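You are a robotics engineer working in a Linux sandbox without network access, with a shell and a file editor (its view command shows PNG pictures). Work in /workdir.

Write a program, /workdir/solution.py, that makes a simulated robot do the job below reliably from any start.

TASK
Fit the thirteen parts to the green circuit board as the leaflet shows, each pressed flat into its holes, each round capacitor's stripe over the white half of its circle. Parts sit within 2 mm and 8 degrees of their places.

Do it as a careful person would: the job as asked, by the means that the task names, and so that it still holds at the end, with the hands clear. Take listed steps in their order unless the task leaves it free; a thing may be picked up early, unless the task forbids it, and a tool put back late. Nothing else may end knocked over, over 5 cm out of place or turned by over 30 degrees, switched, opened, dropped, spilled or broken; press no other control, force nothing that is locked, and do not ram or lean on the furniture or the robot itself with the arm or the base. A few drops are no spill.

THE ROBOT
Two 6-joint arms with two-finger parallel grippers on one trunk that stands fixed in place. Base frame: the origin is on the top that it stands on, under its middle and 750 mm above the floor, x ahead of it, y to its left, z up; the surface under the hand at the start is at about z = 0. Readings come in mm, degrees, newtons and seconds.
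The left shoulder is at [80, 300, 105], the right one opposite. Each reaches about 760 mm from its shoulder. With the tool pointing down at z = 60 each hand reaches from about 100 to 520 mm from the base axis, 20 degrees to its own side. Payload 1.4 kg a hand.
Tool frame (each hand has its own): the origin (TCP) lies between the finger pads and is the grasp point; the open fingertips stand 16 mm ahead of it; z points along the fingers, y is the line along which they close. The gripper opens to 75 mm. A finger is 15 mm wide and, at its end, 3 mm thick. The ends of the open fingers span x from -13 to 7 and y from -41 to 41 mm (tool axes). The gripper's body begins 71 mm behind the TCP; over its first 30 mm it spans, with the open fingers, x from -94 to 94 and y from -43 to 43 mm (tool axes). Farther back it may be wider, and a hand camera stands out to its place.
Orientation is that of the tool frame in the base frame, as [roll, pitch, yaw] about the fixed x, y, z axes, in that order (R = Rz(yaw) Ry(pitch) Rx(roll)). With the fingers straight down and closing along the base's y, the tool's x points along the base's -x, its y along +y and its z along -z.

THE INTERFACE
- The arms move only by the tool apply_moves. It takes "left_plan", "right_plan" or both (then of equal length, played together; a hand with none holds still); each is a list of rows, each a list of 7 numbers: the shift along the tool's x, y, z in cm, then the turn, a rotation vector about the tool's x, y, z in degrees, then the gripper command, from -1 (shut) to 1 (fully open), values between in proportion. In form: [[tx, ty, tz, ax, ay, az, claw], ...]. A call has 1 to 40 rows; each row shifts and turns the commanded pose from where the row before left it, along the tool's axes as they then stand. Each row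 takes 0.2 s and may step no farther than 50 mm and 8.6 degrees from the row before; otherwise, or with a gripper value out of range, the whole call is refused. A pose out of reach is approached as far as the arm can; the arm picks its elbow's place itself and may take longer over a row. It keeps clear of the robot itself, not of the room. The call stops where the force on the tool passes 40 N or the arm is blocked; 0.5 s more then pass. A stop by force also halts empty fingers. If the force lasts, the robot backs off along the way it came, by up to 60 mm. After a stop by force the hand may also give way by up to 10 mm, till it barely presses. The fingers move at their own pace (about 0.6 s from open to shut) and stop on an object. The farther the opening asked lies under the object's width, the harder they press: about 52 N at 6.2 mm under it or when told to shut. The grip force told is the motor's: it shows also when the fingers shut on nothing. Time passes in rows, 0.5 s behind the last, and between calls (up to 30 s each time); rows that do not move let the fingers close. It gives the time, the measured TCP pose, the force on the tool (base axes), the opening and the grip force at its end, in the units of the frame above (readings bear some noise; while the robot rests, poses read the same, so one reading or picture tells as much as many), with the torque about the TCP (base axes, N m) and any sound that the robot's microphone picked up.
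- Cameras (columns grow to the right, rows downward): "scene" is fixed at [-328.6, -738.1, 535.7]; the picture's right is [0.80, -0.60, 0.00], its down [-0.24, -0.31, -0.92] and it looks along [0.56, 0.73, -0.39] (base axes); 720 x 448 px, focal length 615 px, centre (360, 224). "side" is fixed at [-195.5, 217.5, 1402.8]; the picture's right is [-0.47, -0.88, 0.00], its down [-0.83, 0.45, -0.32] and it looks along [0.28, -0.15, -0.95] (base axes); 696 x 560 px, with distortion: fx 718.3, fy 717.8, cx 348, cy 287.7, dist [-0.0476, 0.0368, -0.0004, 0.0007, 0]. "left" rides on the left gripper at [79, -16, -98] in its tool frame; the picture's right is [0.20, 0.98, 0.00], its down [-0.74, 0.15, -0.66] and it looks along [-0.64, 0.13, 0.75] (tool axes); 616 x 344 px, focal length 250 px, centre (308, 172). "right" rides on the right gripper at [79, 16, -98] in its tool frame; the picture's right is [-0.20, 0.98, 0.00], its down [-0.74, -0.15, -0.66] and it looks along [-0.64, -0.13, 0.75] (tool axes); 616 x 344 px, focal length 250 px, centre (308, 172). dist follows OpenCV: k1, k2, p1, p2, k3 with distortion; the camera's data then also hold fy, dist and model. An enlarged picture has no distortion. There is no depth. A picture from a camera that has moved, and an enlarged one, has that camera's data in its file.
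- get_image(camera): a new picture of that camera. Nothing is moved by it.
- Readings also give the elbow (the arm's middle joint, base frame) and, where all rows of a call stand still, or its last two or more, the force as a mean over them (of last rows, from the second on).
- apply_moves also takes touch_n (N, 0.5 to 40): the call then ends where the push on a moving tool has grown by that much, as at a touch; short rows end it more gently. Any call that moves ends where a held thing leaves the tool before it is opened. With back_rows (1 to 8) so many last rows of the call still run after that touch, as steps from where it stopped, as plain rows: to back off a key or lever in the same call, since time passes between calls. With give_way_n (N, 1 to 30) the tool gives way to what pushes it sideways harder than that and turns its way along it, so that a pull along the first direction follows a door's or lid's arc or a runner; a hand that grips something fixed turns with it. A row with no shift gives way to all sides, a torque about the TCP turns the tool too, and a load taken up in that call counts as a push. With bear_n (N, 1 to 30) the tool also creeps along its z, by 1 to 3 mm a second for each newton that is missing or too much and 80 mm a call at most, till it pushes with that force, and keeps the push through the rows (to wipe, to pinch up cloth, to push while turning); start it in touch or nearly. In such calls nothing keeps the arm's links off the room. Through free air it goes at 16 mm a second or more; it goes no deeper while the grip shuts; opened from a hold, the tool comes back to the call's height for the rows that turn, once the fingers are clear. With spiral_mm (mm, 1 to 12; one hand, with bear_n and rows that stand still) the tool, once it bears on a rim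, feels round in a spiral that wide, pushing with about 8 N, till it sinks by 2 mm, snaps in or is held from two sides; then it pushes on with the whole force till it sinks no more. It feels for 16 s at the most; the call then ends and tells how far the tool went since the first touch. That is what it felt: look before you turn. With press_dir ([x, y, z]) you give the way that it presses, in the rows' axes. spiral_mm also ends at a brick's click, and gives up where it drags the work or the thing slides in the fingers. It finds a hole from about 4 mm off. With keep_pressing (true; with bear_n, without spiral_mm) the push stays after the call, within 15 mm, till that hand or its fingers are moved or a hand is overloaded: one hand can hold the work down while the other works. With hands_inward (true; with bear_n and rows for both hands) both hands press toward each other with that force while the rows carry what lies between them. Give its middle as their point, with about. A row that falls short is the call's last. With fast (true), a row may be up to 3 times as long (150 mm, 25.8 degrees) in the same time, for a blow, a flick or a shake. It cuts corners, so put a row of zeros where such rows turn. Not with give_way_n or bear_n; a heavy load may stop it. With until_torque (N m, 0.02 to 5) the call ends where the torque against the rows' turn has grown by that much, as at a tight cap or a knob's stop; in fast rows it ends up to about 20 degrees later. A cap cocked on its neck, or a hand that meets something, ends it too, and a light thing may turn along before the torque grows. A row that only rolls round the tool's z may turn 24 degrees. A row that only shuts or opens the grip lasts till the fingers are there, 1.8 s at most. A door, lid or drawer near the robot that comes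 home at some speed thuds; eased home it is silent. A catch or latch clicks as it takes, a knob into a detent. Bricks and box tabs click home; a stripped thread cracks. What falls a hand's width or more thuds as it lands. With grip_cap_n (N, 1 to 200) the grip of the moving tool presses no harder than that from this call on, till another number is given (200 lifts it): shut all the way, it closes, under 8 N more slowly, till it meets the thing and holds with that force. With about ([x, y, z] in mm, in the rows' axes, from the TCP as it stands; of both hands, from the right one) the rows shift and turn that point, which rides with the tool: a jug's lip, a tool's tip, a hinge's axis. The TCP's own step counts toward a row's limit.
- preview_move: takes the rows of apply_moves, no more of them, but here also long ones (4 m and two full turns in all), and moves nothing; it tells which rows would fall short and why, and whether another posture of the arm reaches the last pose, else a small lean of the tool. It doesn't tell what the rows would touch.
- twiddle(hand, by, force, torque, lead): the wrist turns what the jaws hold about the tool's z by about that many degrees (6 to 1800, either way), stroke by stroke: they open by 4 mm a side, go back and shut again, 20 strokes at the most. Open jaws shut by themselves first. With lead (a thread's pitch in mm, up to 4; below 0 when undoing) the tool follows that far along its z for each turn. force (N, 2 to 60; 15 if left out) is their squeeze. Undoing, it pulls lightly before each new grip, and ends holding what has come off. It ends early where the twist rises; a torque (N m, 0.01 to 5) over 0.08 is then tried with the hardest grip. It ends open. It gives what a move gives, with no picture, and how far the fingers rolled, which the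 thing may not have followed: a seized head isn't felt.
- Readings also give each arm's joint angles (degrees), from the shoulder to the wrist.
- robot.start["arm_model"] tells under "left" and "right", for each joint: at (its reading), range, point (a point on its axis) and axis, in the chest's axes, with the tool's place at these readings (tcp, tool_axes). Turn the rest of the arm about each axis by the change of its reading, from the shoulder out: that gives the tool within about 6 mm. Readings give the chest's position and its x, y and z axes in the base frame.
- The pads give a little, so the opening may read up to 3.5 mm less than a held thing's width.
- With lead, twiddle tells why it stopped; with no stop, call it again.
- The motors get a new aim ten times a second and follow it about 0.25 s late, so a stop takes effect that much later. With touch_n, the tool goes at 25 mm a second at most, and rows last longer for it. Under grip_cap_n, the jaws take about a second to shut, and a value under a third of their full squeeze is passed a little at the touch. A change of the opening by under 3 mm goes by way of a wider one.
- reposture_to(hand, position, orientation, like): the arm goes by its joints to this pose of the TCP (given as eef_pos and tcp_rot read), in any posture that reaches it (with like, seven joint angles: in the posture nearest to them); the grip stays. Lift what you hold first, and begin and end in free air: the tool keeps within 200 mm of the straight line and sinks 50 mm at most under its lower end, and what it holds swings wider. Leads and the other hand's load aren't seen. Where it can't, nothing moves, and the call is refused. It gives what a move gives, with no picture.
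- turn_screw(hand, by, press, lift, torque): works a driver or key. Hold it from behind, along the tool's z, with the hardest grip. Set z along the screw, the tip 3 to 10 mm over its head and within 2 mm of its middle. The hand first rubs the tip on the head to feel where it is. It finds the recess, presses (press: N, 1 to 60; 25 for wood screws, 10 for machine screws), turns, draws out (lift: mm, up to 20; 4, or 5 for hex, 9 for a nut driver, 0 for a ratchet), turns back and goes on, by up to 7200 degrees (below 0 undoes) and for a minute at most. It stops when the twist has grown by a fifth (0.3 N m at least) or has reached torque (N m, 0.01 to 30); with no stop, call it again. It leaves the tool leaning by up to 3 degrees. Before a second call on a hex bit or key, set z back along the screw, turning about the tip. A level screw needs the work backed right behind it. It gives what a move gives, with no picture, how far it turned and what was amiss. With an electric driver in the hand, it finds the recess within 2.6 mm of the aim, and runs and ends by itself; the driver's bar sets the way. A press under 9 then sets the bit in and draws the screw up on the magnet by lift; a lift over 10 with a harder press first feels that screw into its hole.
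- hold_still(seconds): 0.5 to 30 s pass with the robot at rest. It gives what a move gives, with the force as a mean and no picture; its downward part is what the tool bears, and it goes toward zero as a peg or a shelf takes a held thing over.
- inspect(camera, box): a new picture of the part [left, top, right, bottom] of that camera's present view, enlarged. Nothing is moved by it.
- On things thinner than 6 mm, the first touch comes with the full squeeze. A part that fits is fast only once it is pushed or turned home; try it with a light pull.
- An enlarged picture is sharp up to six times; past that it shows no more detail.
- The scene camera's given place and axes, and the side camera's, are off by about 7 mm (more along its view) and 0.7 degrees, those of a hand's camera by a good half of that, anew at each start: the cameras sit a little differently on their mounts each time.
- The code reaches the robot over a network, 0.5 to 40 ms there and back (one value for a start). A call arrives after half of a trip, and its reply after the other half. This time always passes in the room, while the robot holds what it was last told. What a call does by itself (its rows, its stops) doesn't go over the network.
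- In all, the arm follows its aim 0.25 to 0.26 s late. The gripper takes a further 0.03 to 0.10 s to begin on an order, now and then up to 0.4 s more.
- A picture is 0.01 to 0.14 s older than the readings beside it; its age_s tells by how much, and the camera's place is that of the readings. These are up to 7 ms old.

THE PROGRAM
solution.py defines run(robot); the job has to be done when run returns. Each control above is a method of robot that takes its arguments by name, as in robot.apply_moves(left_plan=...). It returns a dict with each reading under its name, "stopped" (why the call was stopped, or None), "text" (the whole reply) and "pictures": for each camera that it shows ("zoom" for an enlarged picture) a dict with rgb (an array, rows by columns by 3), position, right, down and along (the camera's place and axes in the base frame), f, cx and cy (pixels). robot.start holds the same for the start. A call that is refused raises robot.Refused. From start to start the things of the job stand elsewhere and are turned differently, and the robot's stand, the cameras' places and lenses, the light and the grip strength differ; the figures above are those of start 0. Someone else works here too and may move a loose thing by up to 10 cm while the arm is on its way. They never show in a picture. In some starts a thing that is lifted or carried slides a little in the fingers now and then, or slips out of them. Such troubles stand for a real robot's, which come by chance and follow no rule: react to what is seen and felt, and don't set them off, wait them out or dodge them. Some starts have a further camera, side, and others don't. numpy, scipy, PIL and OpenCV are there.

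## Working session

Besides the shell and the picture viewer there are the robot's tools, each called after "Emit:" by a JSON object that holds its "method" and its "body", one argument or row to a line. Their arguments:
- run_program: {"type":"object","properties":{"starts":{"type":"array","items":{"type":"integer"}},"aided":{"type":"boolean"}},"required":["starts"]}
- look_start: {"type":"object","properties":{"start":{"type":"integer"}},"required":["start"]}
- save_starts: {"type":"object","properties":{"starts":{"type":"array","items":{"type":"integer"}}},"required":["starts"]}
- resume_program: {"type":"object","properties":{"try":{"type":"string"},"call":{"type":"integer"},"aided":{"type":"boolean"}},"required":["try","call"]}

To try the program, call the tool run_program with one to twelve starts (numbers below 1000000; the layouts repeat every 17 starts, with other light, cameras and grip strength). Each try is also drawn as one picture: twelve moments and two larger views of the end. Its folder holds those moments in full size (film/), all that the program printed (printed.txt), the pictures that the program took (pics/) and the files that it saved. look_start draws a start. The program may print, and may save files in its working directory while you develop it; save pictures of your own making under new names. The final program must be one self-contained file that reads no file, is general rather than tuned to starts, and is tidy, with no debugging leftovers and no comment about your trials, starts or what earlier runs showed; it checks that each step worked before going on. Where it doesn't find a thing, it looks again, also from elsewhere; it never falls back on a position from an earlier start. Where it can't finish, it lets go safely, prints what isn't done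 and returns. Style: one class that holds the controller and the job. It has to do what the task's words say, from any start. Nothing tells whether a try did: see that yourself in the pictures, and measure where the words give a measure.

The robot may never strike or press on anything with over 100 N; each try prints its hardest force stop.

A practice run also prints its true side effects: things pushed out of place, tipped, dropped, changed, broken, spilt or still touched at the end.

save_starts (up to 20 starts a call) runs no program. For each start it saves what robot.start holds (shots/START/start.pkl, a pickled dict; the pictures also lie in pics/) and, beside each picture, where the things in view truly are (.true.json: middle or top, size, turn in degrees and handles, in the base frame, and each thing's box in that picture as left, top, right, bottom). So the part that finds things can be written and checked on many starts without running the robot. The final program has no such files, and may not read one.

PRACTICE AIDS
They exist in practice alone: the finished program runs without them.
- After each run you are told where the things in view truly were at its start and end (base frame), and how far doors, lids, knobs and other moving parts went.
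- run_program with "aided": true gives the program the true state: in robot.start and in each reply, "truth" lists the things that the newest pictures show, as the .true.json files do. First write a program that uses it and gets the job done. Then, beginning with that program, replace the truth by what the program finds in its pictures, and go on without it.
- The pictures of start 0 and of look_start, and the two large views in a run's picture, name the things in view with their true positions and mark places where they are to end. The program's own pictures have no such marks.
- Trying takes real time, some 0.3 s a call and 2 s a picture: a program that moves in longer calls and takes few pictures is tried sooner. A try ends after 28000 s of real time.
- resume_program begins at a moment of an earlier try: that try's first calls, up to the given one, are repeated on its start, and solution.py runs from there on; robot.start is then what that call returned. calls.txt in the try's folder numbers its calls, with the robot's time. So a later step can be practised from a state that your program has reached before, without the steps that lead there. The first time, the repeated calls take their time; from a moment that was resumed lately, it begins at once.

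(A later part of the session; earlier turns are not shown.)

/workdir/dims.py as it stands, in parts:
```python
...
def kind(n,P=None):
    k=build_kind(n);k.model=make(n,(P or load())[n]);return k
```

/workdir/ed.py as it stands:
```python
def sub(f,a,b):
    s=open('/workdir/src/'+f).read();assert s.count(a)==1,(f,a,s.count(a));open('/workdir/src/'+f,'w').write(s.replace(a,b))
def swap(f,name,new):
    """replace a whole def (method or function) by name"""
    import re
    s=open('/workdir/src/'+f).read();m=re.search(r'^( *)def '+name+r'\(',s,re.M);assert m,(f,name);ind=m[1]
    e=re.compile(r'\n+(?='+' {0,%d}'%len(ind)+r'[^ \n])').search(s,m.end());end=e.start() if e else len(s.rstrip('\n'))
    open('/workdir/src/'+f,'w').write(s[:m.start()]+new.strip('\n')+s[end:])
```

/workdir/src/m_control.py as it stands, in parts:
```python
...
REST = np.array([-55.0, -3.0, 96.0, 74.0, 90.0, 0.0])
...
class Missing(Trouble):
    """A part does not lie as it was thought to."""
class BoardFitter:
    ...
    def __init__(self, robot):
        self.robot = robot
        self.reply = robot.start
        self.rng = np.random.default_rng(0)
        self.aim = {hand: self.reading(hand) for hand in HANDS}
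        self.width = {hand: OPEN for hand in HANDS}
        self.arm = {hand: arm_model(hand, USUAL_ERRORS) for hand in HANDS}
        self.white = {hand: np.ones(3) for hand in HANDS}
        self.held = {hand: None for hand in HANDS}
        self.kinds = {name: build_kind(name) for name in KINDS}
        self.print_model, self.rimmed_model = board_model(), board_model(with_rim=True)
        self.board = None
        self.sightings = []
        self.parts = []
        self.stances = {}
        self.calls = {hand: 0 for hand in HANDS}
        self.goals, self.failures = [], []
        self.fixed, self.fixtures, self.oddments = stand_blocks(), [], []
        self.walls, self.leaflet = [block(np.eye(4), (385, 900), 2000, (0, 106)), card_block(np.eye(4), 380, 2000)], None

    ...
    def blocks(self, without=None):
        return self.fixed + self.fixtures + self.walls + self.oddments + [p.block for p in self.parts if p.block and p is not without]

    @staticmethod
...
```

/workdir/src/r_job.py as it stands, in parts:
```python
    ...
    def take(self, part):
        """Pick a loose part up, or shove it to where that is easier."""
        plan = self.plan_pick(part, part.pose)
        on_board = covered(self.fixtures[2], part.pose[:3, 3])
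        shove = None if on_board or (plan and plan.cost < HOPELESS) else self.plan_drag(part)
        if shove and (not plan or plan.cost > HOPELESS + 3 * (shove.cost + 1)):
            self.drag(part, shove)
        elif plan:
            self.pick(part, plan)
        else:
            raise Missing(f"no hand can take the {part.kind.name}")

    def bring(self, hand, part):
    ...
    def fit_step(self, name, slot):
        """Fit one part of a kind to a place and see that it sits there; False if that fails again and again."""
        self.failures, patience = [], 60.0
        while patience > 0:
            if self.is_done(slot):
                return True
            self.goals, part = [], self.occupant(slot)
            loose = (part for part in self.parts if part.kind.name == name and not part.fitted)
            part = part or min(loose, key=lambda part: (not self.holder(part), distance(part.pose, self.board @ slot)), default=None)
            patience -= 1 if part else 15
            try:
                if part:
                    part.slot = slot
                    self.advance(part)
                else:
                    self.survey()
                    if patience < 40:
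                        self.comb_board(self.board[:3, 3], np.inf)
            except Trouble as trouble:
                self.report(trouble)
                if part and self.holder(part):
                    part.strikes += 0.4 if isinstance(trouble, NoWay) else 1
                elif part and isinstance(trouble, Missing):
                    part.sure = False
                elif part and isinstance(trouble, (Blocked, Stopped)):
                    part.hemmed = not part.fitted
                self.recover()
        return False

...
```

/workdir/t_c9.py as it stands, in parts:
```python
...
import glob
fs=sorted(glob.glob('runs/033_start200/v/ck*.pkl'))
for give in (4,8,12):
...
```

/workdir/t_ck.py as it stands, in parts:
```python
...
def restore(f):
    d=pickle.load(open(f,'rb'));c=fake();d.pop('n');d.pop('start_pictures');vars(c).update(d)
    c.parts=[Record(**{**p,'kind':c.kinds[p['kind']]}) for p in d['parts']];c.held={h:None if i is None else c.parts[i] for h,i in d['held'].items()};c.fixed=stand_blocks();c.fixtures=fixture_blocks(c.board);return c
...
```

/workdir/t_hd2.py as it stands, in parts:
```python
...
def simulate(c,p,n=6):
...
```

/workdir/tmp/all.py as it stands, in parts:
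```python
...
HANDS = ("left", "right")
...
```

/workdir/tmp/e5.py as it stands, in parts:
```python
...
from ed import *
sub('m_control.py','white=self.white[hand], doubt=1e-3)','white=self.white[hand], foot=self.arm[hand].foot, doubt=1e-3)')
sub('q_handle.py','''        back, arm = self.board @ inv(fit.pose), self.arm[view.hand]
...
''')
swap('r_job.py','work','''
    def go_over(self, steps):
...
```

View /workdir/runs/033_start200/film.png

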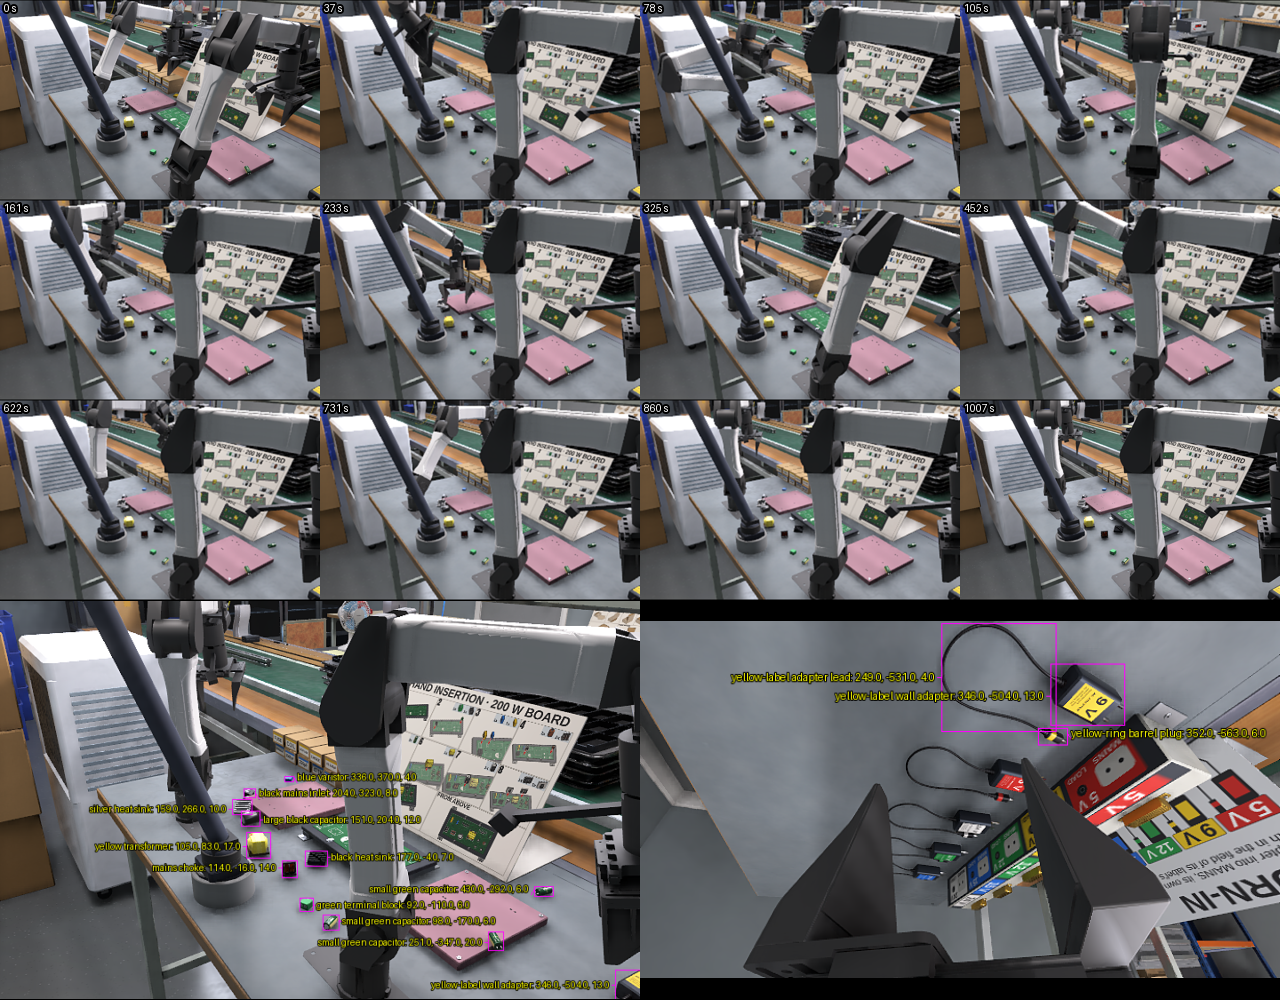

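```bash
cd /workdir; export OMP_NUM_THREADS=1; python3 - <<'E'
from ed import *
sub('m_control.py','''        return self.fixed + self.fixtures + self.walls + self.oddments + [p.block for p in self.parts if p.block and p is not without]
''','''        """All obstacles. The margins round the things at the back are cut for a part that can't be had otherwise."""
        walls = [Record(pose=b.pose, half=b.half - self.margin_cut, round=False) for b in self.walls]
        return self.fixed + self.fixtures + walls + self.oddments + [p.block for p in self.parts if p.block and p is not without]
''')
sub('m_control.py','''        self.goals, self.failures = [], []
''','''        self.goals, self.failures, self.margin_cut = [], [], 0.0
''')
sub('r_job.py','''        else:
            raise Missing(f"no hand can take''','''        else:
            self.margin_cut = min(self.margin_cut + 2, 8)
            raise Missing(f"no hand can take''')
sub('r_job.py','self.failures, patience = [], 60.0','self.failures, self.margin_cut, patience = [], 0.0, 60.0')
E
echo '{"troubles":16,"step_limit":1200,"limit":4500}' > opt.json; python3 build.py x_dev.py; cp -r src src_bak_run034; python3 - <<'E'
from t_hd2 import *
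import glob
fs=sorted(glob.glob('runs/033_start200/v/ck*.pkl'))
c=restore(fs[-1]);c.margin_cut=4
for h in HANDS:put(c,h,REST)
c.failures=[]
simulate(c,[p for p in c.parts if p.kind.name.startswith('film')][0])
E
```

```text
3067 lines
   drag at [472. 228.   6.] (pick None) left -1.0 [-60.   0.   0.] lever 0 tool z [ 0.32 -0.03 -0.95] 2s
   drag at [412. 228.   5.] (pick None) left -8.2 [-23. -19.   0.] lever 8 tool z [ 0.62  0.2  -0.76] 2s
   pick at [389. 209.   5.] left 7.5 lean 20 1s
```

Emit:
{"method": "run_program", "body": {
  "starts": [221,222,226,227,228,230,232,233,234,235,236,237]
}}

```text
start 221: the program ran to its end; ended at 1798 s after 1388 calls; force stops 0; side effects: none; picture: runs/034_start221/film.png
truly, at the start (base frame, mm): black mains inlet middle [102.0, 91.0, 8.0], turned -80.0 degrees; yellow film capacitor middle [99.0, 155.0, 5.0], turned -158.0 degrees; blue varistor middle [369.0, -25.0, 4.0], turned -114.0 degrees; mains choke middle [331.0, 337.0, 14.0], turned -103.0 degrees; large black capacitor middle [173.0, 55.0, 18.0], turned -27.0 degrees; silver heat sink middle [112.0, 9.0, 7.0], turned 173.0 degrees; yellow transformer middle [338.0, 73.0, 21.0], turned 179.0 degrees; black heat sink middle [177.0, -85.0, 7.0], turned 135.0 degrees; green terminal block middle [201.0, -139.0, 8.0], turned 62.0 degrees; copper rod coil middle [345.0, -215.0, 7.0], turned -133.0 degrees; small green capacitor middle [374.0, -186.0, 6.0], turned -131.0 degrees; small green capacitor middle [412.0, -289.0, 6.0], turned 53.0 degrees; small green capacitor middle [421.0, -360.0, 6.0], turned 65.0 degrees; small spares box middle [445.0, 299.0, 51.0], turned -91.0 degrees; small spares box middle [448.0, 235.0,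 51.0], turned -90.0 degrees; small spares box middle [451.0, 363.0, 51.0], turned -92.0 degrees
truly, at the end (base frame, mm): black mains inlet middle [251.0, 28.0, 27.0], turned -91.0 degrees; yellow film capacitor middle [297.0, 24.0, 29.0], turned -90.0 degrees; blue varistor middle [297.0, -6.0, 30.0], turned 91.0 degrees; mains choke middle [251.0, -8.0, 31.0], turned 90.0 degrees; large black capacitor middle [251.0, -48.0, 36.0], turned -91.0 degrees; silver heat sink middle [302.0, -46.0, 36.0], turned -90.0 degrees; yellow transformer middle [275.0, -93.0, 35.0], turned -90.0 degrees; black heat sink middle [306.0, -132.0, 36.0], turned -90.0 degrees; green terminal block middle [301.0, -170.0, 27.0], turned -90.0 degrees; copper rod coil middle [269.0, -160.0, 31.0], turned -92.0 degrees; small green capacitor middle [269.0, -131.0, 32.0], turned -89.0 degrees; small green capacitor middle [241.0, -160.0, 32.0], turned -90.0 degrees; small green capacitor middle [241.0, -131.0, 32.0], turned -89.0 degrees; yellow-label adapter lead middle [249.0, -581.0, 4.0]; yellow-label wall adapter middle [346.0, -554.0, 13.0], turned -94.0 degrees; yellow-ring barrel plug middle [352.0, -613.0, 6.0], turned -94.0 degrees
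All parts are fitted.

start 222: the program ran to its end; ended at 1916 s after 1509 calls; force stops 0; side effects: none; picture: runs/034_start222/film.png
truly, at the start (base frame, mm): black mains inlet middle [130.0, 220.0, 8.0], turned 17.0 degrees; yellow film capacitor middle [289.0, 259.0, 19.0], turned -145.0 degrees; blue varistor middle [118.0, 167.0, 4.0], turned -98.0 degrees; mains choke middle [231.0, 442.0, 14.0], turned 34.0 degrees; large black capacitor middle [334.0, 457.0, 18.0], turned 60.0 degrees; silver heat sink middle [373.0, 77.0, 7.0], turned -52.0 degrees; yellow transformer middle [149.0, 113.0, 17.0], turned -10.0 degrees; black heat sink middle [403.0, -250.0, 7.0], turned -84.0 degrees; green terminal block middle [360.0, -43.0, 6.0], turned 132.0 degrees; copper rod coil middle [145.0, -212.0, 7.0], turned 174.0 degrees; small green capacitor middle [106.0, -6.0, 6.0], turned 156.0 degrees; small green capacitor middle [318.0, -106.0, 6.0], turned 75.0 degrees; small green capacitor middle [157.0, -9.0, 6.0], turned -99.0 degrees; small spares box middle [448.0, 335.0, 51.0], turned -90.0 degrees; small spares box middle [445.0, 335.0, 17.0], turned -92.0 degrees; small spares box middle [445.0, 399.0, 51.0], turned -91.0 degrees
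truly, at the end (base frame, mm): black mains inlet middle [251.0, 128.0, 27.0], turned -90.0 degrees; yellow film capacitor middle [297.0, 124.0, 29.0], turned 90.0 degrees; blue varistor middle [297.0, 94.0, 30.0], turned -90.0 degrees; mains choke middle [251.0, 92.0, 31.0], turned -90.0 degrees; large black capacitor middle [251.0, 52.0, 36.0], turned -89.0 degrees; silver heat sink middle [302.0, 54.0, 36.0], turned -89.0 degrees; yellow transformer middle [275.0, 7.0, 35.0], turned -90.0 degrees; black heat sink middle [306.0, -32.0, 36.0], turned -90.0 degrees; green terminal block middle [301.0, -70.0, 27.0], turned -91.0 degrees; copper rod coil middle [269.0, -60.0, 31.0], turned 92.0 degrees; small green capacitor middle [241.0, -60.0, 32.0], turned -88.0 degrees; small green capacitor middle [269.0, -31.0, 32.0], turned -89.0 degrees; small green capacitor middle [241.0, -31.0, 32.0], turned -90.0 degrees; yellow-label adapter lead middle [249.0, -481.0, 4.0]; yellow-label wall adapter middle [346.0, -454.0, 13.0], turned -94.0 degrees; red-label wall adapter middle [346.0, -589.0, 13.0], turned -87.0 degrees
All parts are fitted.

start 226: the program ran to its end; ended at 2339 s after 1677 calls; force stops 0; side effects: none; picture: runs/034_start226/film.png
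truly, at the start (base frame, mm): black mains inlet middle [335.0, 479.0, 20.0], turned -173.0 degrees; yellow film capacitor middle [288.0, 328.0, 5.0], turned 91.0 degrees; blue varistor middle [169.0, 265.0, 4.0], turned 117.0 degrees; mains choke middle [195.0, 210.0, 14.0], turned 109.0 degrees; large black capacitor middle [110.0, 399.0, 18.0], turned 30.0 degrees; silver heat sink middle [196.0, 545.0, 7.0], turned -138.0 degrees; yellow transformer middle [133.0, 198.0, 17.0], turned 174.0 degrees; black heat sink middle [386.0, -147.0, 11.0], turned -139.0 degrees; green terminal block middle [153.0, -158.0, 6.0], turned 71.0 degrees; copper rod coil middle [208.0, -166.0, 7.0], turned -86.0 degrees; small green capacitor middle [261.0, -246.0, 6.0], turned -120.0 degrees; small green capacitor middle [218.0, 38.0, 6.0], turned 137.0 degrees; small green capacitor middle [119.0, 90.0, 6.0], turned 12.0 degrees; yellow-label wall adapter middle [346.0, -304.0, 13.0], turned -94.0 degrees; yellow-ring barrel plug middle [352.0, -363.0, 6.0], turned -94.0 degrees; leaflet middle [506.0, 190.0, 133.0], turned -90.0 degrees
truly, at the end (base frame, mm): black mains inlet middle [251.0, 278.0, 27.0], turned -90.0 degrees; yellow film capacitor middle [297.0, 274.0, 29.0], turned -90.0 degrees; blue varistor middle [297.0, 244.0, 30.0], turned -90.0 degrees; mains choke middle [251.0, 242.0, 31.0], turned 89.0 degrees; large black capacitor middle [251.0, 202.0, 36.0], turned -90.0 degrees; silver heat sink middle [302.0, 204.0, 36.0], turned -90.0 degrees; yellow transformer middle [275.0, 157.0, 35.0], turned -90.0 degrees; black heat sink middle [306.0, 118.0, 37.0], turned -90.0 degrees; green terminal block middle [301.0, 80.0, 27.0], turned -90.0 degrees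; copper rod coil middle [269.0, 90.0, 31.0], turned 90.0 degrees; small green capacitor middle [241.0, 90.0, 32.0], turned -89.0 degrees; small green capacitor middle [241.0, 119.0, 32.0], turned -89.0 degrees; small green capacitor middle [269.0, 119.0, 32.0], turned -90.0 degrees; red-label wall adapter middle [346.0, -439.0, 13.0], turned -87.0 degrees; yellow-label adapter lead middle [249.0, -331.0, 4.0]; yellow-ring barrel plug middle [352.0, -363.0, 6.0], turned -94.0 degrees
All parts are fitted.

start 227: the program ran to its end; ended at 2027 s after 1427 calls; force stops 0; side effects: none; picture: runs/034_start227/film.png
truly, at the start (base frame, mm): black mains inlet middle [229.0, 305.0, 8.0], turned -77.0 degrees; yellow film capacitor middle [36.0, 73.0, 5.0], turned -109.0 degrees; blue varistor middle [372.0, 77.0, 4.0], turned 179.0 degrees; mains choke middle [159.0, -53.0, 14.0], turned -15.0 degrees; large black capacitor middle [101.0, -48.0, 18.0], turned -36.0 degrees; silver heat sink middle [354.0, 308.0, 7.0], turned 69.0 degrees; yellow transformer middle [334.0, 152.0, 27.0], turned -80.0 degrees; black heat sink middle [130.0, -395.0, 7.0], turned 124.0 degrees; green terminal block middle [127.0, 23.0, 6.0], turned 52.0 degrees; copper rod coil middle [134.0, -182.0, 7.0], turned 163.0 degrees; small green capacitor middle [350.0, -10.0, 6.0], turned -148.0 degrees; small green capacitor middle [431.0, -313.0, 6.0], turned -54.0 degrees; small green capacitor middle [115.0, -229.0, 6.0], turned -43.0 degrees; small spares box middle [445.0, 299.0, 51.0], turned -91.0 degrees; small spares box middle [448.0, 235.0, 51.0], turned -90.0 degrees; small spares box middle [451.0, 363.0, 51.0], turned -92.0 degrees
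truly, at the end (base frame, mm): black mains inlet middle [251.0, 28.0, 27.0], turned -90.0 degrees; yellow film capacitor middle [297.0, 24.0, 29.0], turned 91.0 degrees; blue varistor middle [297.0, -6.0, 30.0], turned -90.0 degrees; mains choke middle [251.0, -8.0, 31.0], turned -90.0 degrees; large black capacitor middle [251.0, -48.0, 36.0], turned -90.0 degrees; silver heat sink middle [302.0, -46.0, 36.0], turned -90.0 degrees; yellow transformer middle [275.0, -93.0, 35.0], turned -90.0 degrees; black heat sink middle [306.0, -132.0, 36.0], turned -90.0 degrees; green terminal block middle [301.0, -170.0, 27.0], turned -89.0 degrees; copper rod coil middle [269.0, -160.0, 31.0], turned -91.0 degrees; small green capacitor middle [269.0, -131.0, 32.0], turned -92.0 degrees; small green capacitor middle [241.0, -160.0, 32.0], turned -89.0 degrees; small green capacitor middle [241.0, -131.0, 32.0], turned -90.0 degrees; yellow-label adapter lead middle [249.0, -581.0, 4.0]; yellow-label wall adapter middle [346.0, -554.0, 13.0], turned -94.0 degrees; yellow-ring barrel plug middle [352.0, -613.0, 6.0], turned -94.0 degrees
All parts are fitted.

start 228: the program ran to its end; ended at 4857 s after 3977 calls; force stops 0; side effects: none; picture: runs/034_start228/film.png
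truly, at the start (base frame, mm): black mains inlet middle [88.0, -13.0, 8.0], turned 130.0 degrees; yellow film capacitor middle [145.0, 179.0, 5.0], turned -111.0 degrees; blue varistor middle [38.0, 166.0, 4.0], turned 163.0 degrees; mains choke middle [169.0, 91.0, 14.0], turned 61.0 degrees; large black capacitor middle [128.0, 376.0, 18.0], turned 104.0 degrees; silver heat sink middle [365.0, 147.0, 8.0], turned 55.0 degrees; yellow transformer middle [347.0, 396.0, 17.0], turned -134.0 degrees; black heat sink middle [147.0, -57.0, 7.0], turned -71.0 degrees; green terminal block middle [7.0, -160.0, 6.0], turned 121.0 degrees; copper rod coil middle [296.0, -340.0, 7.0], turned 42.0 degrees; small green capacitor middle [481.0, -214.0, 6.0], turned 95.0 degrees; small green capacitor middle [178.0, -71.0, 6.0], turned -162.0 degrees; small green capacitor middle [186.0, -159.0, 25.0], turned 46.0 degrees; small spares box middle [448.0, 335.0, 51.0], turned -90.0 degrees; small spares box middle [445.0, 335.0, 17.0], turned -92.0 degrees; small spares box middle [445.0, 399.0, 51.0], turned -91.0 degrees
truly, at the end (base frame, mm): black mains inlet middle [251.0, 128.0, 27.0], turned -90.0 degrees; yellow film capacitor middle [297.0, 124.0, 29.0], turned -89.0 degrees; blue varistor middle [40.0, 259.0, 4.0], turned -112.0 degrees; mains choke middle [251.0, 92.0, 31.0], turned 90.0 degrees; large black capacitor middle [251.0, 52.0, 36.0], turned -90.0 degrees; silver heat sink middle [302.0, 54.0, 36.0], turned -89.0 degrees; yellow transformer middle [275.0, 7.0, 35.0], turned -90.0 degrees; black heat sink middle [306.0, -32.0, 36.0], turned -90.0 degrees; green terminal block middle [301.0, -70.0, 27.0], turned -90.0 degrees; copper rod coil middle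 [269.0, -60.0, 31.0], turned 91.0 degrees; small green capacitor middle [241.0, -60.0, 32.0], turned -89.0 degrees; small green capacitor middle [269.0, -31.0, 32.0], turned -90.0 degrees; small green capacitor middle [241.0, -31.0, 32.0], turned -90.0 degrees; small spares box middle [448.0, 527.0, 51.0], turned -88.0 degrees; small spares box middle [445.0, 591.0, 51.0], turned -89.0 degrees; small spares box middle [451.0, 463.0, 51.0], turned -92.0 degrees

start 230: the program ran to its end; ended at 1619 s after 1270 calls; force stops 0; side effects: none; picture: runs/034_start230/film.png
truly, at the start (base frame, mm): black mains inlet middle [79.0, 103.0, 8.0], turned -166.0 degrees; yellow film capacitor middle [347.0, 284.0, 19.0], turned 141.0 degrees; blue varistor middle [194.0, 379.0, 4.0], turned 155.0 degrees; mains choke middle [170.0, 136.0, 14.0], turned -97.0 degrees; large black capacitor middle [135.0, 45.0, 18.0], turned 64.0 degrees; silver heat sink middle [149.0, 275.0, 7.0], turned -72.0 degrees; yellow transformer middle [242.0, 440.0, 17.0], turned -64.0 degrees; black heat sink middle [303.0, -114.0, 18.0], turned 21.0 degrees; green terminal block middle [358.0, -181.0, 20.0], turned 145.0 degrees; copper rod coil middle [222.0, -172.0, 23.0], turned -180.0 degrees; small green capacitor middle [231.0, -374.0, 6.0], turned 159.0 degrees; small green capacitor middle [182.0, 45.0, 6.0], turned 154.0 degrees; small green capacitor middle [142.0, -57.0, 6.0], turned -28.0 degrees; small spares box middle [448.0, 335.0, 51.0], turned -90.0 degrees; small spares box middle [445.0, 335.0, 17.0], turned -92.0 degrees; small spares box middle [445.0, 399.0, 51.0], turned -91.0 degrees
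truly, at the end (base frame, mm): black mains inlet middle [251.0, 128.0, 27.0], turned -90.0 degrees; yellow film capacitor middle [297.0, 124.0, 29.0], turned 89.0 degrees; blue varistor middle [297.0, 94.0, 30.0], turned -89.0 degrees; mains choke middle [251.0, 92.0, 31.0], turned -90.0 degrees; large black capacitor middle [251.0, 52.0, 36.0], turned -89.0 degrees; silver heat sink middle [302.0, 54.0, 36.0], turned -89.0 degrees; yellow transformer middle [275.0, 7.0, 35.0], turned -90.0 degrees; black heat sink middle [306.0, -32.0, 36.0], turned -89.0 degrees; green terminal block middle [301.0, -70.0, 27.0], turned -89.0 degrees; copper rod coil middle [269.0, -60.0, 31.0], turned 90.0 degrees; small green capacitor middle [241.0, -60.0, 32.0], turned -90.0 degrees; small green capacitor middle [269.0, -31.0, 32.0], turned -89.0 degrees; small green capacitor middle [241.0, -31.0, 32.0], turned -91.0 degrees; yellow-label adapter lead middle [249.0, -481.0, 4.0]; red-label wall adapter middle [346.0, -589.0, 13.0], turned -87.0 degrees; yellow-label wall adapter middle [346.0, -454.0, 13.0], turned -94.0 degrees
All parts are fitted.

start 232: the program ran to its end; ended at 2091 s after 1699 calls; force stops 0; side effects: none; picture: runs/034_start232/film.png
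truly, at the start (base frame, mm): black mains inlet middle [238.0, 512.0, 8.0], turned 37.0 degrees; yellow film capacitor middle [129.0, 125.0, 5.0], turned 91.0 degrees; blue varistor middle [368.0, 233.0, 4.0], turned -146.0 degrees; mains choke middle [233.0, 273.0, 12.0], turned 71.0 degrees; large black capacitor middle [331.0, 473.0, 18.0], turned 170.0 degrees; silver heat sink middle [369.0, 282.0, 10.0], turned -71.0 degrees; yellow transformer middle [362.0, 71.0, 17.0], turned 94.0 degrees; black heat sink middle [279.0, -20.0, 14.0], turned 180.0 degrees; green terminal block middle [233.0, -278.0, 6.0], turned -54.0 degrees; copper rod coil middle [68.0, -39.0, 7.0], turned -122.0 degrees; small green capacitor middle [257.0, -115.0, 20.0], turned -171.0 degrees; small green capacitor middle [168.0, 168.0, 6.0], turned -160.0 degrees; small green capacitor middle [112.0, -212.0, 6.0], turned -71.0 degrees; yellow-label wall adapter middle [346.0, -354.0, 13.0], turned -94.0 degrees; leaflet middle [507.0, 176.0, 133.0], turned -89.0 degrees; small spares box middle [448.0, 435.0, 51.0], turned -90.0 degrees
truly, at the end (base frame, mm): black mains inlet middle [251.0, 228.0, 27.0], turned -90.0 degrees; yellow film capacitor middle [297.0, 224.0, 29.0], turned -89.0 degrees; blue varistor middle [297.0, 194.0, 30.0], turned -90.0 degrees; mains choke middle [251.0, 192.0, 31.0], turned -90.0 degrees; large black capacitor middle [251.0, 152.0, 36.0], turned -89.0 degrees; silver heat sink middle [302.0, 154.0, 36.0], turned -89.0 degrees; yellow transformer middle [275.0, 107.0, 35.0], turned -90.0 degrees; black heat sink middle [306.0, 68.0, 36.0], turned -90.0 degrees; green terminal block middle [301.0, 30.0, 27.0], turned -90.0 degrees; copper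 rod coil middle [269.0, 40.0, 31.0], turned 87.0 degrees; small green capacitor middle [241.0, 69.0, 32.0], turned -90.0 degrees; small green capacitor middle [269.0, 69.0, 32.0], turned -88.0 degrees; small green capacitor middle [241.0, 40.0, 32.0], turned -90.0 degrees; red-label wall adapter middle [346.0, -489.0, 13.0], turned -87.0 degrees; yellow-label adapter lead middle [249.0, -381.0, 4.0]; yellow-label wall adapter middle [346.0, -354.0, 13.0], turned -94.0 degrees
All parts are fitted.

start 233: the program ran to its end; ended at 1696 s after 1294 calls; force stops 0; side effects: none; picture: runs/034_start233/film.png
truly, at the start (base frame, mm): black mains inlet middle [170.0, 122.0, 8.0], turned 178.0 degrees; yellow film capacitor middle [173.0, 40.0, 5.0], turned 93.0 degrees; blue varistor middle [184.0, 430.0, 4.0], turned -115.0 degrees; mains choke middle [136.0, -38.0, 14.0], turned 25.0 degrees; large black capacitor middle [26.0, 166.0, 18.0], turned -123.0 degrees; silver heat sink middle [305.0, 420.0, 7.0], turned -60.0 degrees; yellow transformer middle [121.0, 190.0, 17.0], turned 51.0 degrees; black heat sink middle [111.0, 74.0, 7.0], turned -7.0 degrees; green terminal block middle [199.0, -62.0, 9.0], turned -67.0 degrees; copper rod coil middle [392.0, -247.0, 7.0], turned -125.0 degrees; small green capacitor middle [188.0, -177.0, 25.0], turned -37.0 degrees; small green capacitor middle [397.0, -317.0, 6.0], turned -179.0 degrees; small green capacitor middle [100.0, -161.0, 6.0], turned -93.0 degrees; small spares box middle [448.0, 335.0, 51.0], turned -90.0 degrees; small spares box middle [445.0, 335.0, 17.0], turned -92.0 degrees; small spares box middle [445.0, 399.0, 51.0], turned -91.0 degrees
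truly, at the end (base frame, mm): black mains inlet middle [251.0, 128.0, 27.0], turned -91.0 degrees; yellow film capacitor middle [297.0, 124.0, 29.0], turned 90.0 degrees; blue varistor middle [297.0, 94.0, 30.0], turned 90.0 degrees; mains choke middle [251.0, 92.0, 31.0], turned -90.0 degrees; large black capacitor middle [251.0, 52.0, 36.0], turned -91.0 degrees; silver heat sink middle [302.0, 54.0, 36.0], turned -89.0 degrees; yellow transformer middle [275.0, 7.0, 35.0], turned -90.0 degrees; black heat sink middle [306.0, -32.0, 36.0], turned -90.0 degrees; green terminal block middle [301.0, -70.0, 27.0], turned -91.0 degrees; copper rod coil middle [269.0, -60.0, 31.0], turned -90.0 degrees; small green capacitor middle [269.0, -31.0, 32.0], turned -88.0 degrees; small green capacitor middle [241.0, -60.0, 32.0], turned -90.0 degrees; small green capacitor middle [241.0, -31.0, 32.0], turned -91.0 degrees; yellow-label adapter lead middle [249.0, -481.0, 4.0]; red-label wall adapter middle [346.0, -589.0, 13.0], turned -87.0 degrees; yellow-label wall adapter middle [346.0, -454.0, 13.0], turned -94.0 degrees
All parts are fitted.

start 234: the program ran to its end; ended at 1938 s after 1505 calls; force stops 0; side effects: none; picture: runs/034_start234/film.png
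truly, at the start (base frame, mm): black mains inlet middle [204.0, 323.0, 8.0], turned 130.0 degrees; yellow film capacitor middle [419.0, 213.0, 5.0], turned 115.0 degrees; blue varistor middle [336.0, 370.0, 4.0], turned -133.0 degrees; mains choke middle [114.0, -16.0, 14.0], turned 156.0 degrees; large black capacitor middle [151.0, 204.0, 12.0], turned -91.0 degrees; silver heat sink middle [159.0, 266.0, 10.0], turned 52.0 degrees; yellow transformer middle [105.0, 83.0, 17.0], turned -108.0 degrees; black heat sink middle [177.0, -4.0, 7.0], turned 49.0 degrees; green terminal block middle [92.0, -110.0, 6.0], turned -157.0 degrees; copper rod coil middle [221.0, -159.0, 7.0], turned 106.0 degrees; small green capacitor middle [430.0, -292.0, 6.0], turned -104.0 degrees; small green capacitor middle [98.0, -170.0, 6.0], turned 116.0 degrees; small green capacitor middle [251.0, -347.0, 20.0], turned -29.0 degrees; small spares box middle [448.0, 285.0, 51.0], turned -90.0 degrees; small spares box middle [445.0, 349.0, 51.0], turned -91.0 degrees; small spares box middle [445.0, 285.0, 17.0], turned -92.0 degrees
truly, at the end (base frame, mm): black mains inlet middle [251.0, 78.0, 27.0], turned -90.0 degrees; yellow film capacitor middle [297.0, 74.0, 29.0], turned -89.0 degrees; blue varistor middle [297.0, 44.0, 30.0], turned 89.0 degrees; mains choke middle [251.0, 42.0, 31.0], turned 90.0 degrees; large black capacitor middle [251.0, 2.0, 36.0], turned -89.0 degrees; silver heat sink middle [302.0, 4.0, 36.0], turned -90.0 degrees; yellow transformer middle [275.0, -43.0, 35.0], turned -90.0 degrees; black heat sink middle [306.0, -82.0, 36.0], turned -90.0 degrees; green terminal block middle [301.0, -120.0, 27.0], turned -92.0 degrees; copper rod coil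 middle [269.0, -110.0, 31.0], turned -89.0 degrees; small green capacitor middle [241.0, -81.0, 32.0], turned -91.0 degrees; small green capacitor middle [269.0, -81.0, 32.0], turned -90.0 degrees; small green capacitor middle [241.0, -110.0, 32.0], turned -87.0 degrees; yellow-label adapter lead middle [249.0, -531.0, 4.0]; yellow-label wall adapter middle [346.0, -504.0, 13.0], turned -94.0 degrees; yellow-ring barrel plug middle [352.0, -563.0, 6.0], turned -94.0 degrees
All parts are fitted.

start 235: the program ran to its end; ended at 1975 s after 1480 calls; force stops 0; side effects: none; picture: runs/034_start235/film.png
truly, at the start (base frame, mm): black mains inlet middle [241.0, 196.0, 8.0], turned -8.0 degrees; yellow film capacitor middle [52.0, 99.0, 5.0], turned -138.0 degrees; blue varistor middle [435.0, 61.0, 4.0], turned -84.0 degrees; mains choke middle [298.0, 214.0, 14.0], turned -12.0 degrees; large black capacitor middle [164.0, 38.0, 18.0], turned -58.0 degrees; silver heat sink middle [266.0, 40.0, 21.0], turned 62.0 degrees; yellow transformer middle [76.0, -108.0, 17.0], turned -136.0 degrees; black heat sink middle [231.0, -302.0, 18.0], turned 0.0 degrees; green terminal block middle [127.0, -499.0, 6.0], turned 164.0 degrees; copper rod coil middle [272.0, -372.0, 23.0], turned 18.0 degrees; small green capacitor middle [165.0, -271.0, 6.0], turned -180.0 degrees; small green capacitor middle [147.0, -201.0, 6.0], turned 48.0 degrees; small green capacitor middle [149.0, -132.0, 6.0], turned 121.0 degrees; small spares box middle [448.0, 327.0, 51.0], turned -88.0 degrees; small spares box middle [451.0, 263.0, 51.0], turned -92.0 degrees; small spares box middle [445.0, 327.0, 17.0], turned -90.0 degrees
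truly, at the end (base frame, mm): black mains inlet middle [251.0, -72.0, 27.0], turned -89.0 degrees; yellow film capacitor middle [297.0, -76.0, 29.0], turned 89.0 degrees; blue varistor middle [297.0, -106.0, 30.0], turned 90.0 degrees; mains choke middle [251.0, -108.0, 31.0], turned -89.0 degrees; large black capacitor middle [251.0, -148.0, 36.0], turned -90.0 degrees; silver heat sink middle [302.0, -146.0, 36.0], turned -89.0 degrees; yellow transformer middle [275.0, -193.0, 35.0], turned -91.0 degrees; black heat sink middle [306.0, -232.0, 36.0], turned -90.0 degrees; green terminal block middle [301.0, -270.0, 27.0], turned -90.0 degrees; copper rod coil middle [269.0, -260.0, 31.0], turned 88.0 degrees; small green capacitor middle [269.0, -231.0, 32.0], turned -89.0 degrees; small green capacitor middle [241.0, -231.0, 32.0], turned -90.0 degrees; small green capacitor middle [241.0, -260.0, 32.0], turned -90.0 degrees; yellow-label adapter lead middle [249.0, -681.0, 4.0]; yellow-label wall adapter middle [346.0, -654.0, 13.0], turned -94.0 degrees; yellow-ring barrel plug middle [352.0, -713.0, 6.0], turned -94.0 degrees
All parts are fitted.

start 236: the program ran to its end; ended at 1697 s after 1329 calls; force stops 0; side effects: none; picture: runs/034_start236/film.png
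truly, at the start (base frame, mm): black mains inlet middle [379.0, 374.0, 8.0], turned -127.0 degrees; yellow film capacitor middle [347.0, 468.0, 5.0], turned 1.0 degrees; blue varistor middle [170.0, 389.0, 4.0], turned -60.0 degrees; mains choke middle [119.0, 193.0, 14.0], turned -133.0 degrees; large black capacitor middle [150.0, 146.0, 18.0], turned -3.0 degrees; silver heat sink middle [180.0, 94.0, 7.0], turned 156.0 degrees; yellow transformer middle [339.0, 233.0, 27.0], turned 180.0 degrees; black heat sink middle [426.0, -286.0, 7.0], turned -90.0 degrees; green terminal block middle [495.0, -226.0, 6.0], turned 13.0 degrees; copper rod coil middle [149.0, -234.0, 7.0], turned 0.0 degrees; small green capacitor middle [273.0, -120.0, 6.0], turned 122.0 degrees; small green capacitor middle [124.0, -69.0, 6.0], turned -156.0 degrees; small green capacitor middle [113.0, 47.0, 6.0], turned -114.0 degrees; small spares box middle [448.0, 335.0, 51.0], turned -90.0 degrees; small spares box middle [445.0, 335.0, 17.0], turned -92.0 degrees; small spares box middle [445.0, 399.0, 51.0], turned -91.0 degrees
truly, at the end (base frame, mm): black mains inlet middle [251.0, 128.0, 27.0], turned -90.0 degrees; yellow film capacitor middle [297.0, 124.0, 29.0], turned -90.0 degrees; blue varistor middle [297.0, 94.0, 30.0], turned 89.0 degrees; mains choke middle [251.0, 92.0, 31.0], turned 89.0 degrees; large black capacitor middle [251.0, 52.0, 36.0], turned -89.0 degrees; silver heat sink middle [302.0, 54.0, 36.0], turned -91.0 degrees; yellow transformer middle [275.0, 7.0, 35.0], turned -90.0 degrees; black heat sink middle [306.0, -32.0, 36.0], turned -90.0 degrees; green terminal block middle [301.0, -70.0, 27.0], turned -91.0 degrees; copper rod coil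 middle [269.0, -60.0, 31.0], turned 91.0 degrees; small green capacitor middle [269.0, -31.0, 32.0], turned -90.0 degrees; small green capacitor middle [241.0, -31.0, 32.0], turned -90.0 degrees; small green capacitor middle [241.0, -60.0, 32.0], turned -93.0 degrees; yellow-label adapter lead middle [249.0, -481.0, 4.0]; yellow-label wall adapter middle [346.0, -454.0, 13.0], turned -94.0 degrees; red-label wall adapter middle [346.0, -589.0, 13.0], turned -87.0 degrees
All parts are fitted.

start 237: the program ran to its end; ended at 1870 s after 1403 calls; force stops 0; side effects: none; picture: runs/034_start237/film.png
truly, at the start (base frame, mm): black mains inlet middle [99.0, 682.0, 8.0], turned 103.0 degrees; yellow film capacitor middle [295.0, 766.0, 14.0], turned -83.0 degrees; blue varistor middle [201.0, 784.0, 4.0], turned -97.0 degrees; mains choke middle [35.0, 740.0, 14.0], turned -11.0 degrees; large black capacitor middle [258.0, 839.0, 18.0], turned 159.0 degrees; silver heat sink middle [161.0, 543.0, 7.0], turned 44.0 degrees; yellow transformer middle [145.0, 467.0, 17.0], turned 91.0 degrees; black heat sink middle [290.0, 52.0, 7.0], turned -168.0 degrees; green terminal block middle [365.0, 299.0, 10.0], turned -176.0 degrees; copper rod coil middle [408.0, 159.0, 7.0], turned -170.0 degrees; small green capacitor middle [215.0, 204.0, 20.0], turned -2.0 degrees; small green capacitor middle [418.0, 46.0, 6.0], turned 161.0 degrees; small green capacitor middle [42.0, 157.0, 6.0], turned 151.0 degrees; red-label wall adapter middle [346.0, -189.0, 13.0], turned -87.0 degrees; leaflet middle [508.0, 470.0, 133.0], turned -92.0 degrees; yellow-ring barrel plug middle [352.0, -113.0, 6.0], turned -94.0 degrees
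truly, at the end (base frame, mm): black mains inlet middle [251.0, 528.0, 27.0], turned -90.0 degrees; yellow film capacitor middle [297.0, 524.0, 29.0], turned -90.0 degrees; blue varistor middle [297.0, 494.0, 30.0], turned -91.0 degrees; mains choke middle [251.0, 492.0, 31.0], turned 89.0 degrees; large black capacitor middle [251.0, 452.0, 36.0], turned -90.0 degrees; silver heat sink middle [302.0, 454.0, 36.0], turned -89.0 degrees; yellow transformer middle [275.0, 407.0, 35.0], turned -90.0 degrees; black heat sink middle [306.0, 368.0, 36.0], turned -90.0 degrees; green terminal block middle [301.0, 330.0, 27.0], turned -90.0 degrees; copper rod coil middle [269.0, 340.0, 31.0], turned 91.0 degrees; small green capacitor middle [269.0, 369.0, 32.0], turned -89.0 degrees; small green capacitor middle [241.0, 369.0, 32.0], turned -89.0 degrees; small green capacitor middle [241.0, 340.0, 32.0], turned -88.0 degrees; leaflet middle [508.0, 470.0, 133.0], turned -92.0 degrees; small spares box middle [448.0, 735.0, 51.0], turned -90.0 degrees; small spares box middle [445.0, 735.0, 17.0], turned -92.0 degrees
All parts are fitted.
```

```bash
cd /workdir; python3 t_sum.py 034 | cut -c1-900; grep -n "varistor" runs/034_start228/log.txt | cut -c1-170 | head -40
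```

```text
221 end rss 242 1798s cpu 139 | terminal@153:PI.**m inlet@378:PI.**m varistor@421:PHI.**m film@481:GePHI..**m coil@585:PHsI.**m choke@683:PI.**m small@734:PHsI.**m small@806:P!eVeeePHsDePHsI.**m small@982:PHsI.**m transformer@1058:PI.**m large@1103:PsI.**m silver@1167:PHI.**m black@1225:PHI.**m
222 end rss 232 1916s cpu 152 | terminal@141:PHI.**m inlet@415:PDePHI.**m varistor@509:PHI.**m film@576:PHI.**m coil@644:PHsDePHsI.**m choke@764:P!eVePHI.**m small@868:PHsI.**m small@942:PHsI.**m small@1022:PHsI.**^^mTm coil@1110:mTm small@1134:mT**m transformer@1158:PI.**m large@1204:PsI.**m silver@1256:PHI.**m black@1339:PH!HI.**m
226 end rss 238 2339s cpu 171 | terminal@141:PHI.**m inlet@352:PWI.**m varistor@409:P!VP!VP!VGePHI.**m film@576:PDePH!HI.**m coil@678:PHsI.**m choke@768:P!eGePHI.**m small@874:P!VPDPHsI.**m small@992:eP!eVeeePHsDePHsI.**m small@1185:PHsI.**m transformer@1276:PI.**m large@1328:P!P!PsI.**m silver@1394:PHI.**m^^ black@1467:PHI...**m^^
227 end rss 240 2027s cpu 137 | terminal@153:PHI.**m inlet@377:PI.**m varistor@421:PHI.**m film@486:G!VGePHI.**m coil@592:PHsI.**m choke@670:PI.**m small@721:PDePHsI.**m small@820:GePHH!HsHHsI.**m small@961:PHsI.**m transformer@1045:PWI.**m large@1109:PsI.**m silver@1159:PHI.mTm black@1261:PDePHI.**m
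228 end rss 268 4857s cpu 594 | terminal@141:PHI.**m inlet@394:PI.**m varistor@434:GeVeeeeeeVeeeeeeeeeeeeeeeeeeeeeeeeeeeVeeeeeeeeeeeeeeeeeeeeeeeeeeeeeeeeeeeeeeeeeeeeeeeeeeVeeeeeeeeeeeeeeeeeeeeeeeeeeeeeeeeeeeeeeeeeeeeeeeeeeVeeeeeeeeeeeeeeeeeeeeeeeeeeeeeeeeeeeeeeeeeeeeeeeeee!FAIL film@1943:PHI.**m coil@2001:PHsI.**m choke@2075:PI.**m small@2114:PHsHsDePHsI.**m small@2265:PWsI.**m small@2327:PHsI.**^^mTm coil@2419:mT**m small@2441:mT**m transformer@2464:PI.**m large@2509:P!P!P!P!VeeeeeePDePsI.**m silver@2648:PHI.**m black@2715:PHI.**m varistor@2787:VeeeeeeeeeeeeeeeeeeeeeeeeeeeeeeeeeeeeeeeeeeeeeeeeeeVeeeeeeeeeeeeeeeeeeeeeeeeeeeeeeeeeeeeeeeeeeeeeeVeeeeeeeeeeeeee!!FAIL film@3977:
230 end rss 253 1619s cpu 123 | terminal@141:PWI.**m inlet@411:PI.**m varistor@453:PHI.**m film@520:PHI.**m coil@584:PWsI.**m choke@646:PI.**m small@702:PHsI.**mm small@791:PHsI.**m small@875:PHsI.**m transformer@945:PI.**m large@991:PsI.**m silver@1042:PHI.**m black@1119:PHI.**m
232 end rss 236 2091s cpu 163 | terminal@141:PHI.**m inlet@406:PI.**m varistor@454:PHI.**m film@519:PHI.**m coil@602:PHsI.**m choke@685:PHI..**m small@779:PHsI......^^..**^^!sI.**m coil@1080:mTm small@1102:PHsI.**m small@1177:PDePHsI.**m transformer@1289:PDePI#!eVePHI..**m large@1448:PsI.**m silver@1509:PH!H!HI.**m black@1578:PI.**m
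233 end rss 246 1696s cpu 127 | terminal@142:PI.**m inlet@380:PI.**m varistor@424:PHI.**m film@485:PHI.**m coil@547:PHsI.**m choke@617:PI.**m small@659:PWsDePHsI.**m small@767:PHsI.**^^mT**m small@865:PHsI.**m transformer@947:PI.**m large@994:P!PsI.**m silver@1054:PH!HI.**m black@1136:PHI.**m small@1255:mm
234 end rss 241 1938s cpu 185 | terminal@143:PHI.**m inlet@410:PI.**m varistor@455:PHI.**m film@536:GeGeGeGeGeGePHI.**^^.**m coil@705:PHsI.**m choke@781:PI.**m small@832:PHsI.**m small@913:PHsI.**m small@995:PHsI.**m transformer@1072:PI.**m large@1128:PH#!eVePH!HsI.**m silver@1271:PH!H!H!HI.**m black@1352:PHI.**m
235 end rss 240 1975s cpu 189 | terminal@151:PDePHI.**m inlet@495:PI.**m varistor@536:GeGePHI.**m film@634:PHI.**m coil@703:PWsI.**m choke@779:PI.**m small@932:P!VeePHsI.**m small@1056:PHsI.**m small@1132:PHsI.**m transformer@1200:PI.**m large@1241:PsI.**m silver@1293:PHI.**m!m!m!m!m!m!m black@1358:PI.**m
236 end rss 238 1697s cpu 123 | terminal@141:GeVePHI.**m inlet@430:GePHI.**m varistor@513:PHI.**m film@597:PHI.**m coil@671:PHsI.**m choke@743:PI.**m small@790:PHsI.**m small@870:PHsI.**m small@937:PHsI.**m transformer@1011:PI.**m large@1060:PsI.**m silver@1111:PHI.**m black@1180:PHI.**m
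237 end rss 252 1870s cpu 134 | terminal@148:PDePHI.**m inlet@412:PI.**m varistor@448:PDePHI.**m film@534:GeVeeeePDePHI.**m coil@688:PHsI.**m choke@768:PI.**m small@817:PHsI.**m small@899:P!PDPHsI.**m small@989:ePHsI.**m transformer@1075:PI.**m large@1116:PsI.**m silver@1164:PDePHI.**m black@1251:PHI.**m
21 NoWay no free way for the arm 
5 Missing the is not where it was 
5 Blocked the fingers did not get to their place 
4 Stopped the arm fell short 
2 NoWay the has the fingers 
1 Trouble the did not go into its holes 
13:[252 279s cpu 25] examine [ 36. 162.   0.] varistor [ 38. 163.   5.] up [-1.   -0.04 -0.  ] sup 0.70 col 0.30 score 128 lead 44.1
98:[434 509s cpu 44] ========= varistor
111:[522 634s cpu 57] surveyed, lacking ['varistor'] oddments 3
141:[773 928s cpu 97] surveyed, lacking ['varistor'] oddments 2
176:[1052 1254s cpu 151] surveyed, lacking ['varistor'] oddments 2
229:[1443 1691s cpu 204] surveyed, lacking ['varistor'] oddments 2
282:[1828 2121s cpu 268] surveyed, lacking ['varistor'] oddments 3
301:[1943 2220s cpu 275] FAILED varistor
680:[2577 3110s cpu 333] surveyed, lacking ['varistor'] oddments 3
812:[2787 3392s cpu 360] ========= varistor
844:[3045 3708s cpu 422] surveyed, lacking ['varistor'] oddments 3
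879:[3334 4131s cpu 497] surveyed, lacking ['varistor'] oddments 7
928:[3706 4554s cpu 563] surveyed, lacking ['varistor'] oddments 3
964:[3977 4857s cpu 594] FAILED varistor
```

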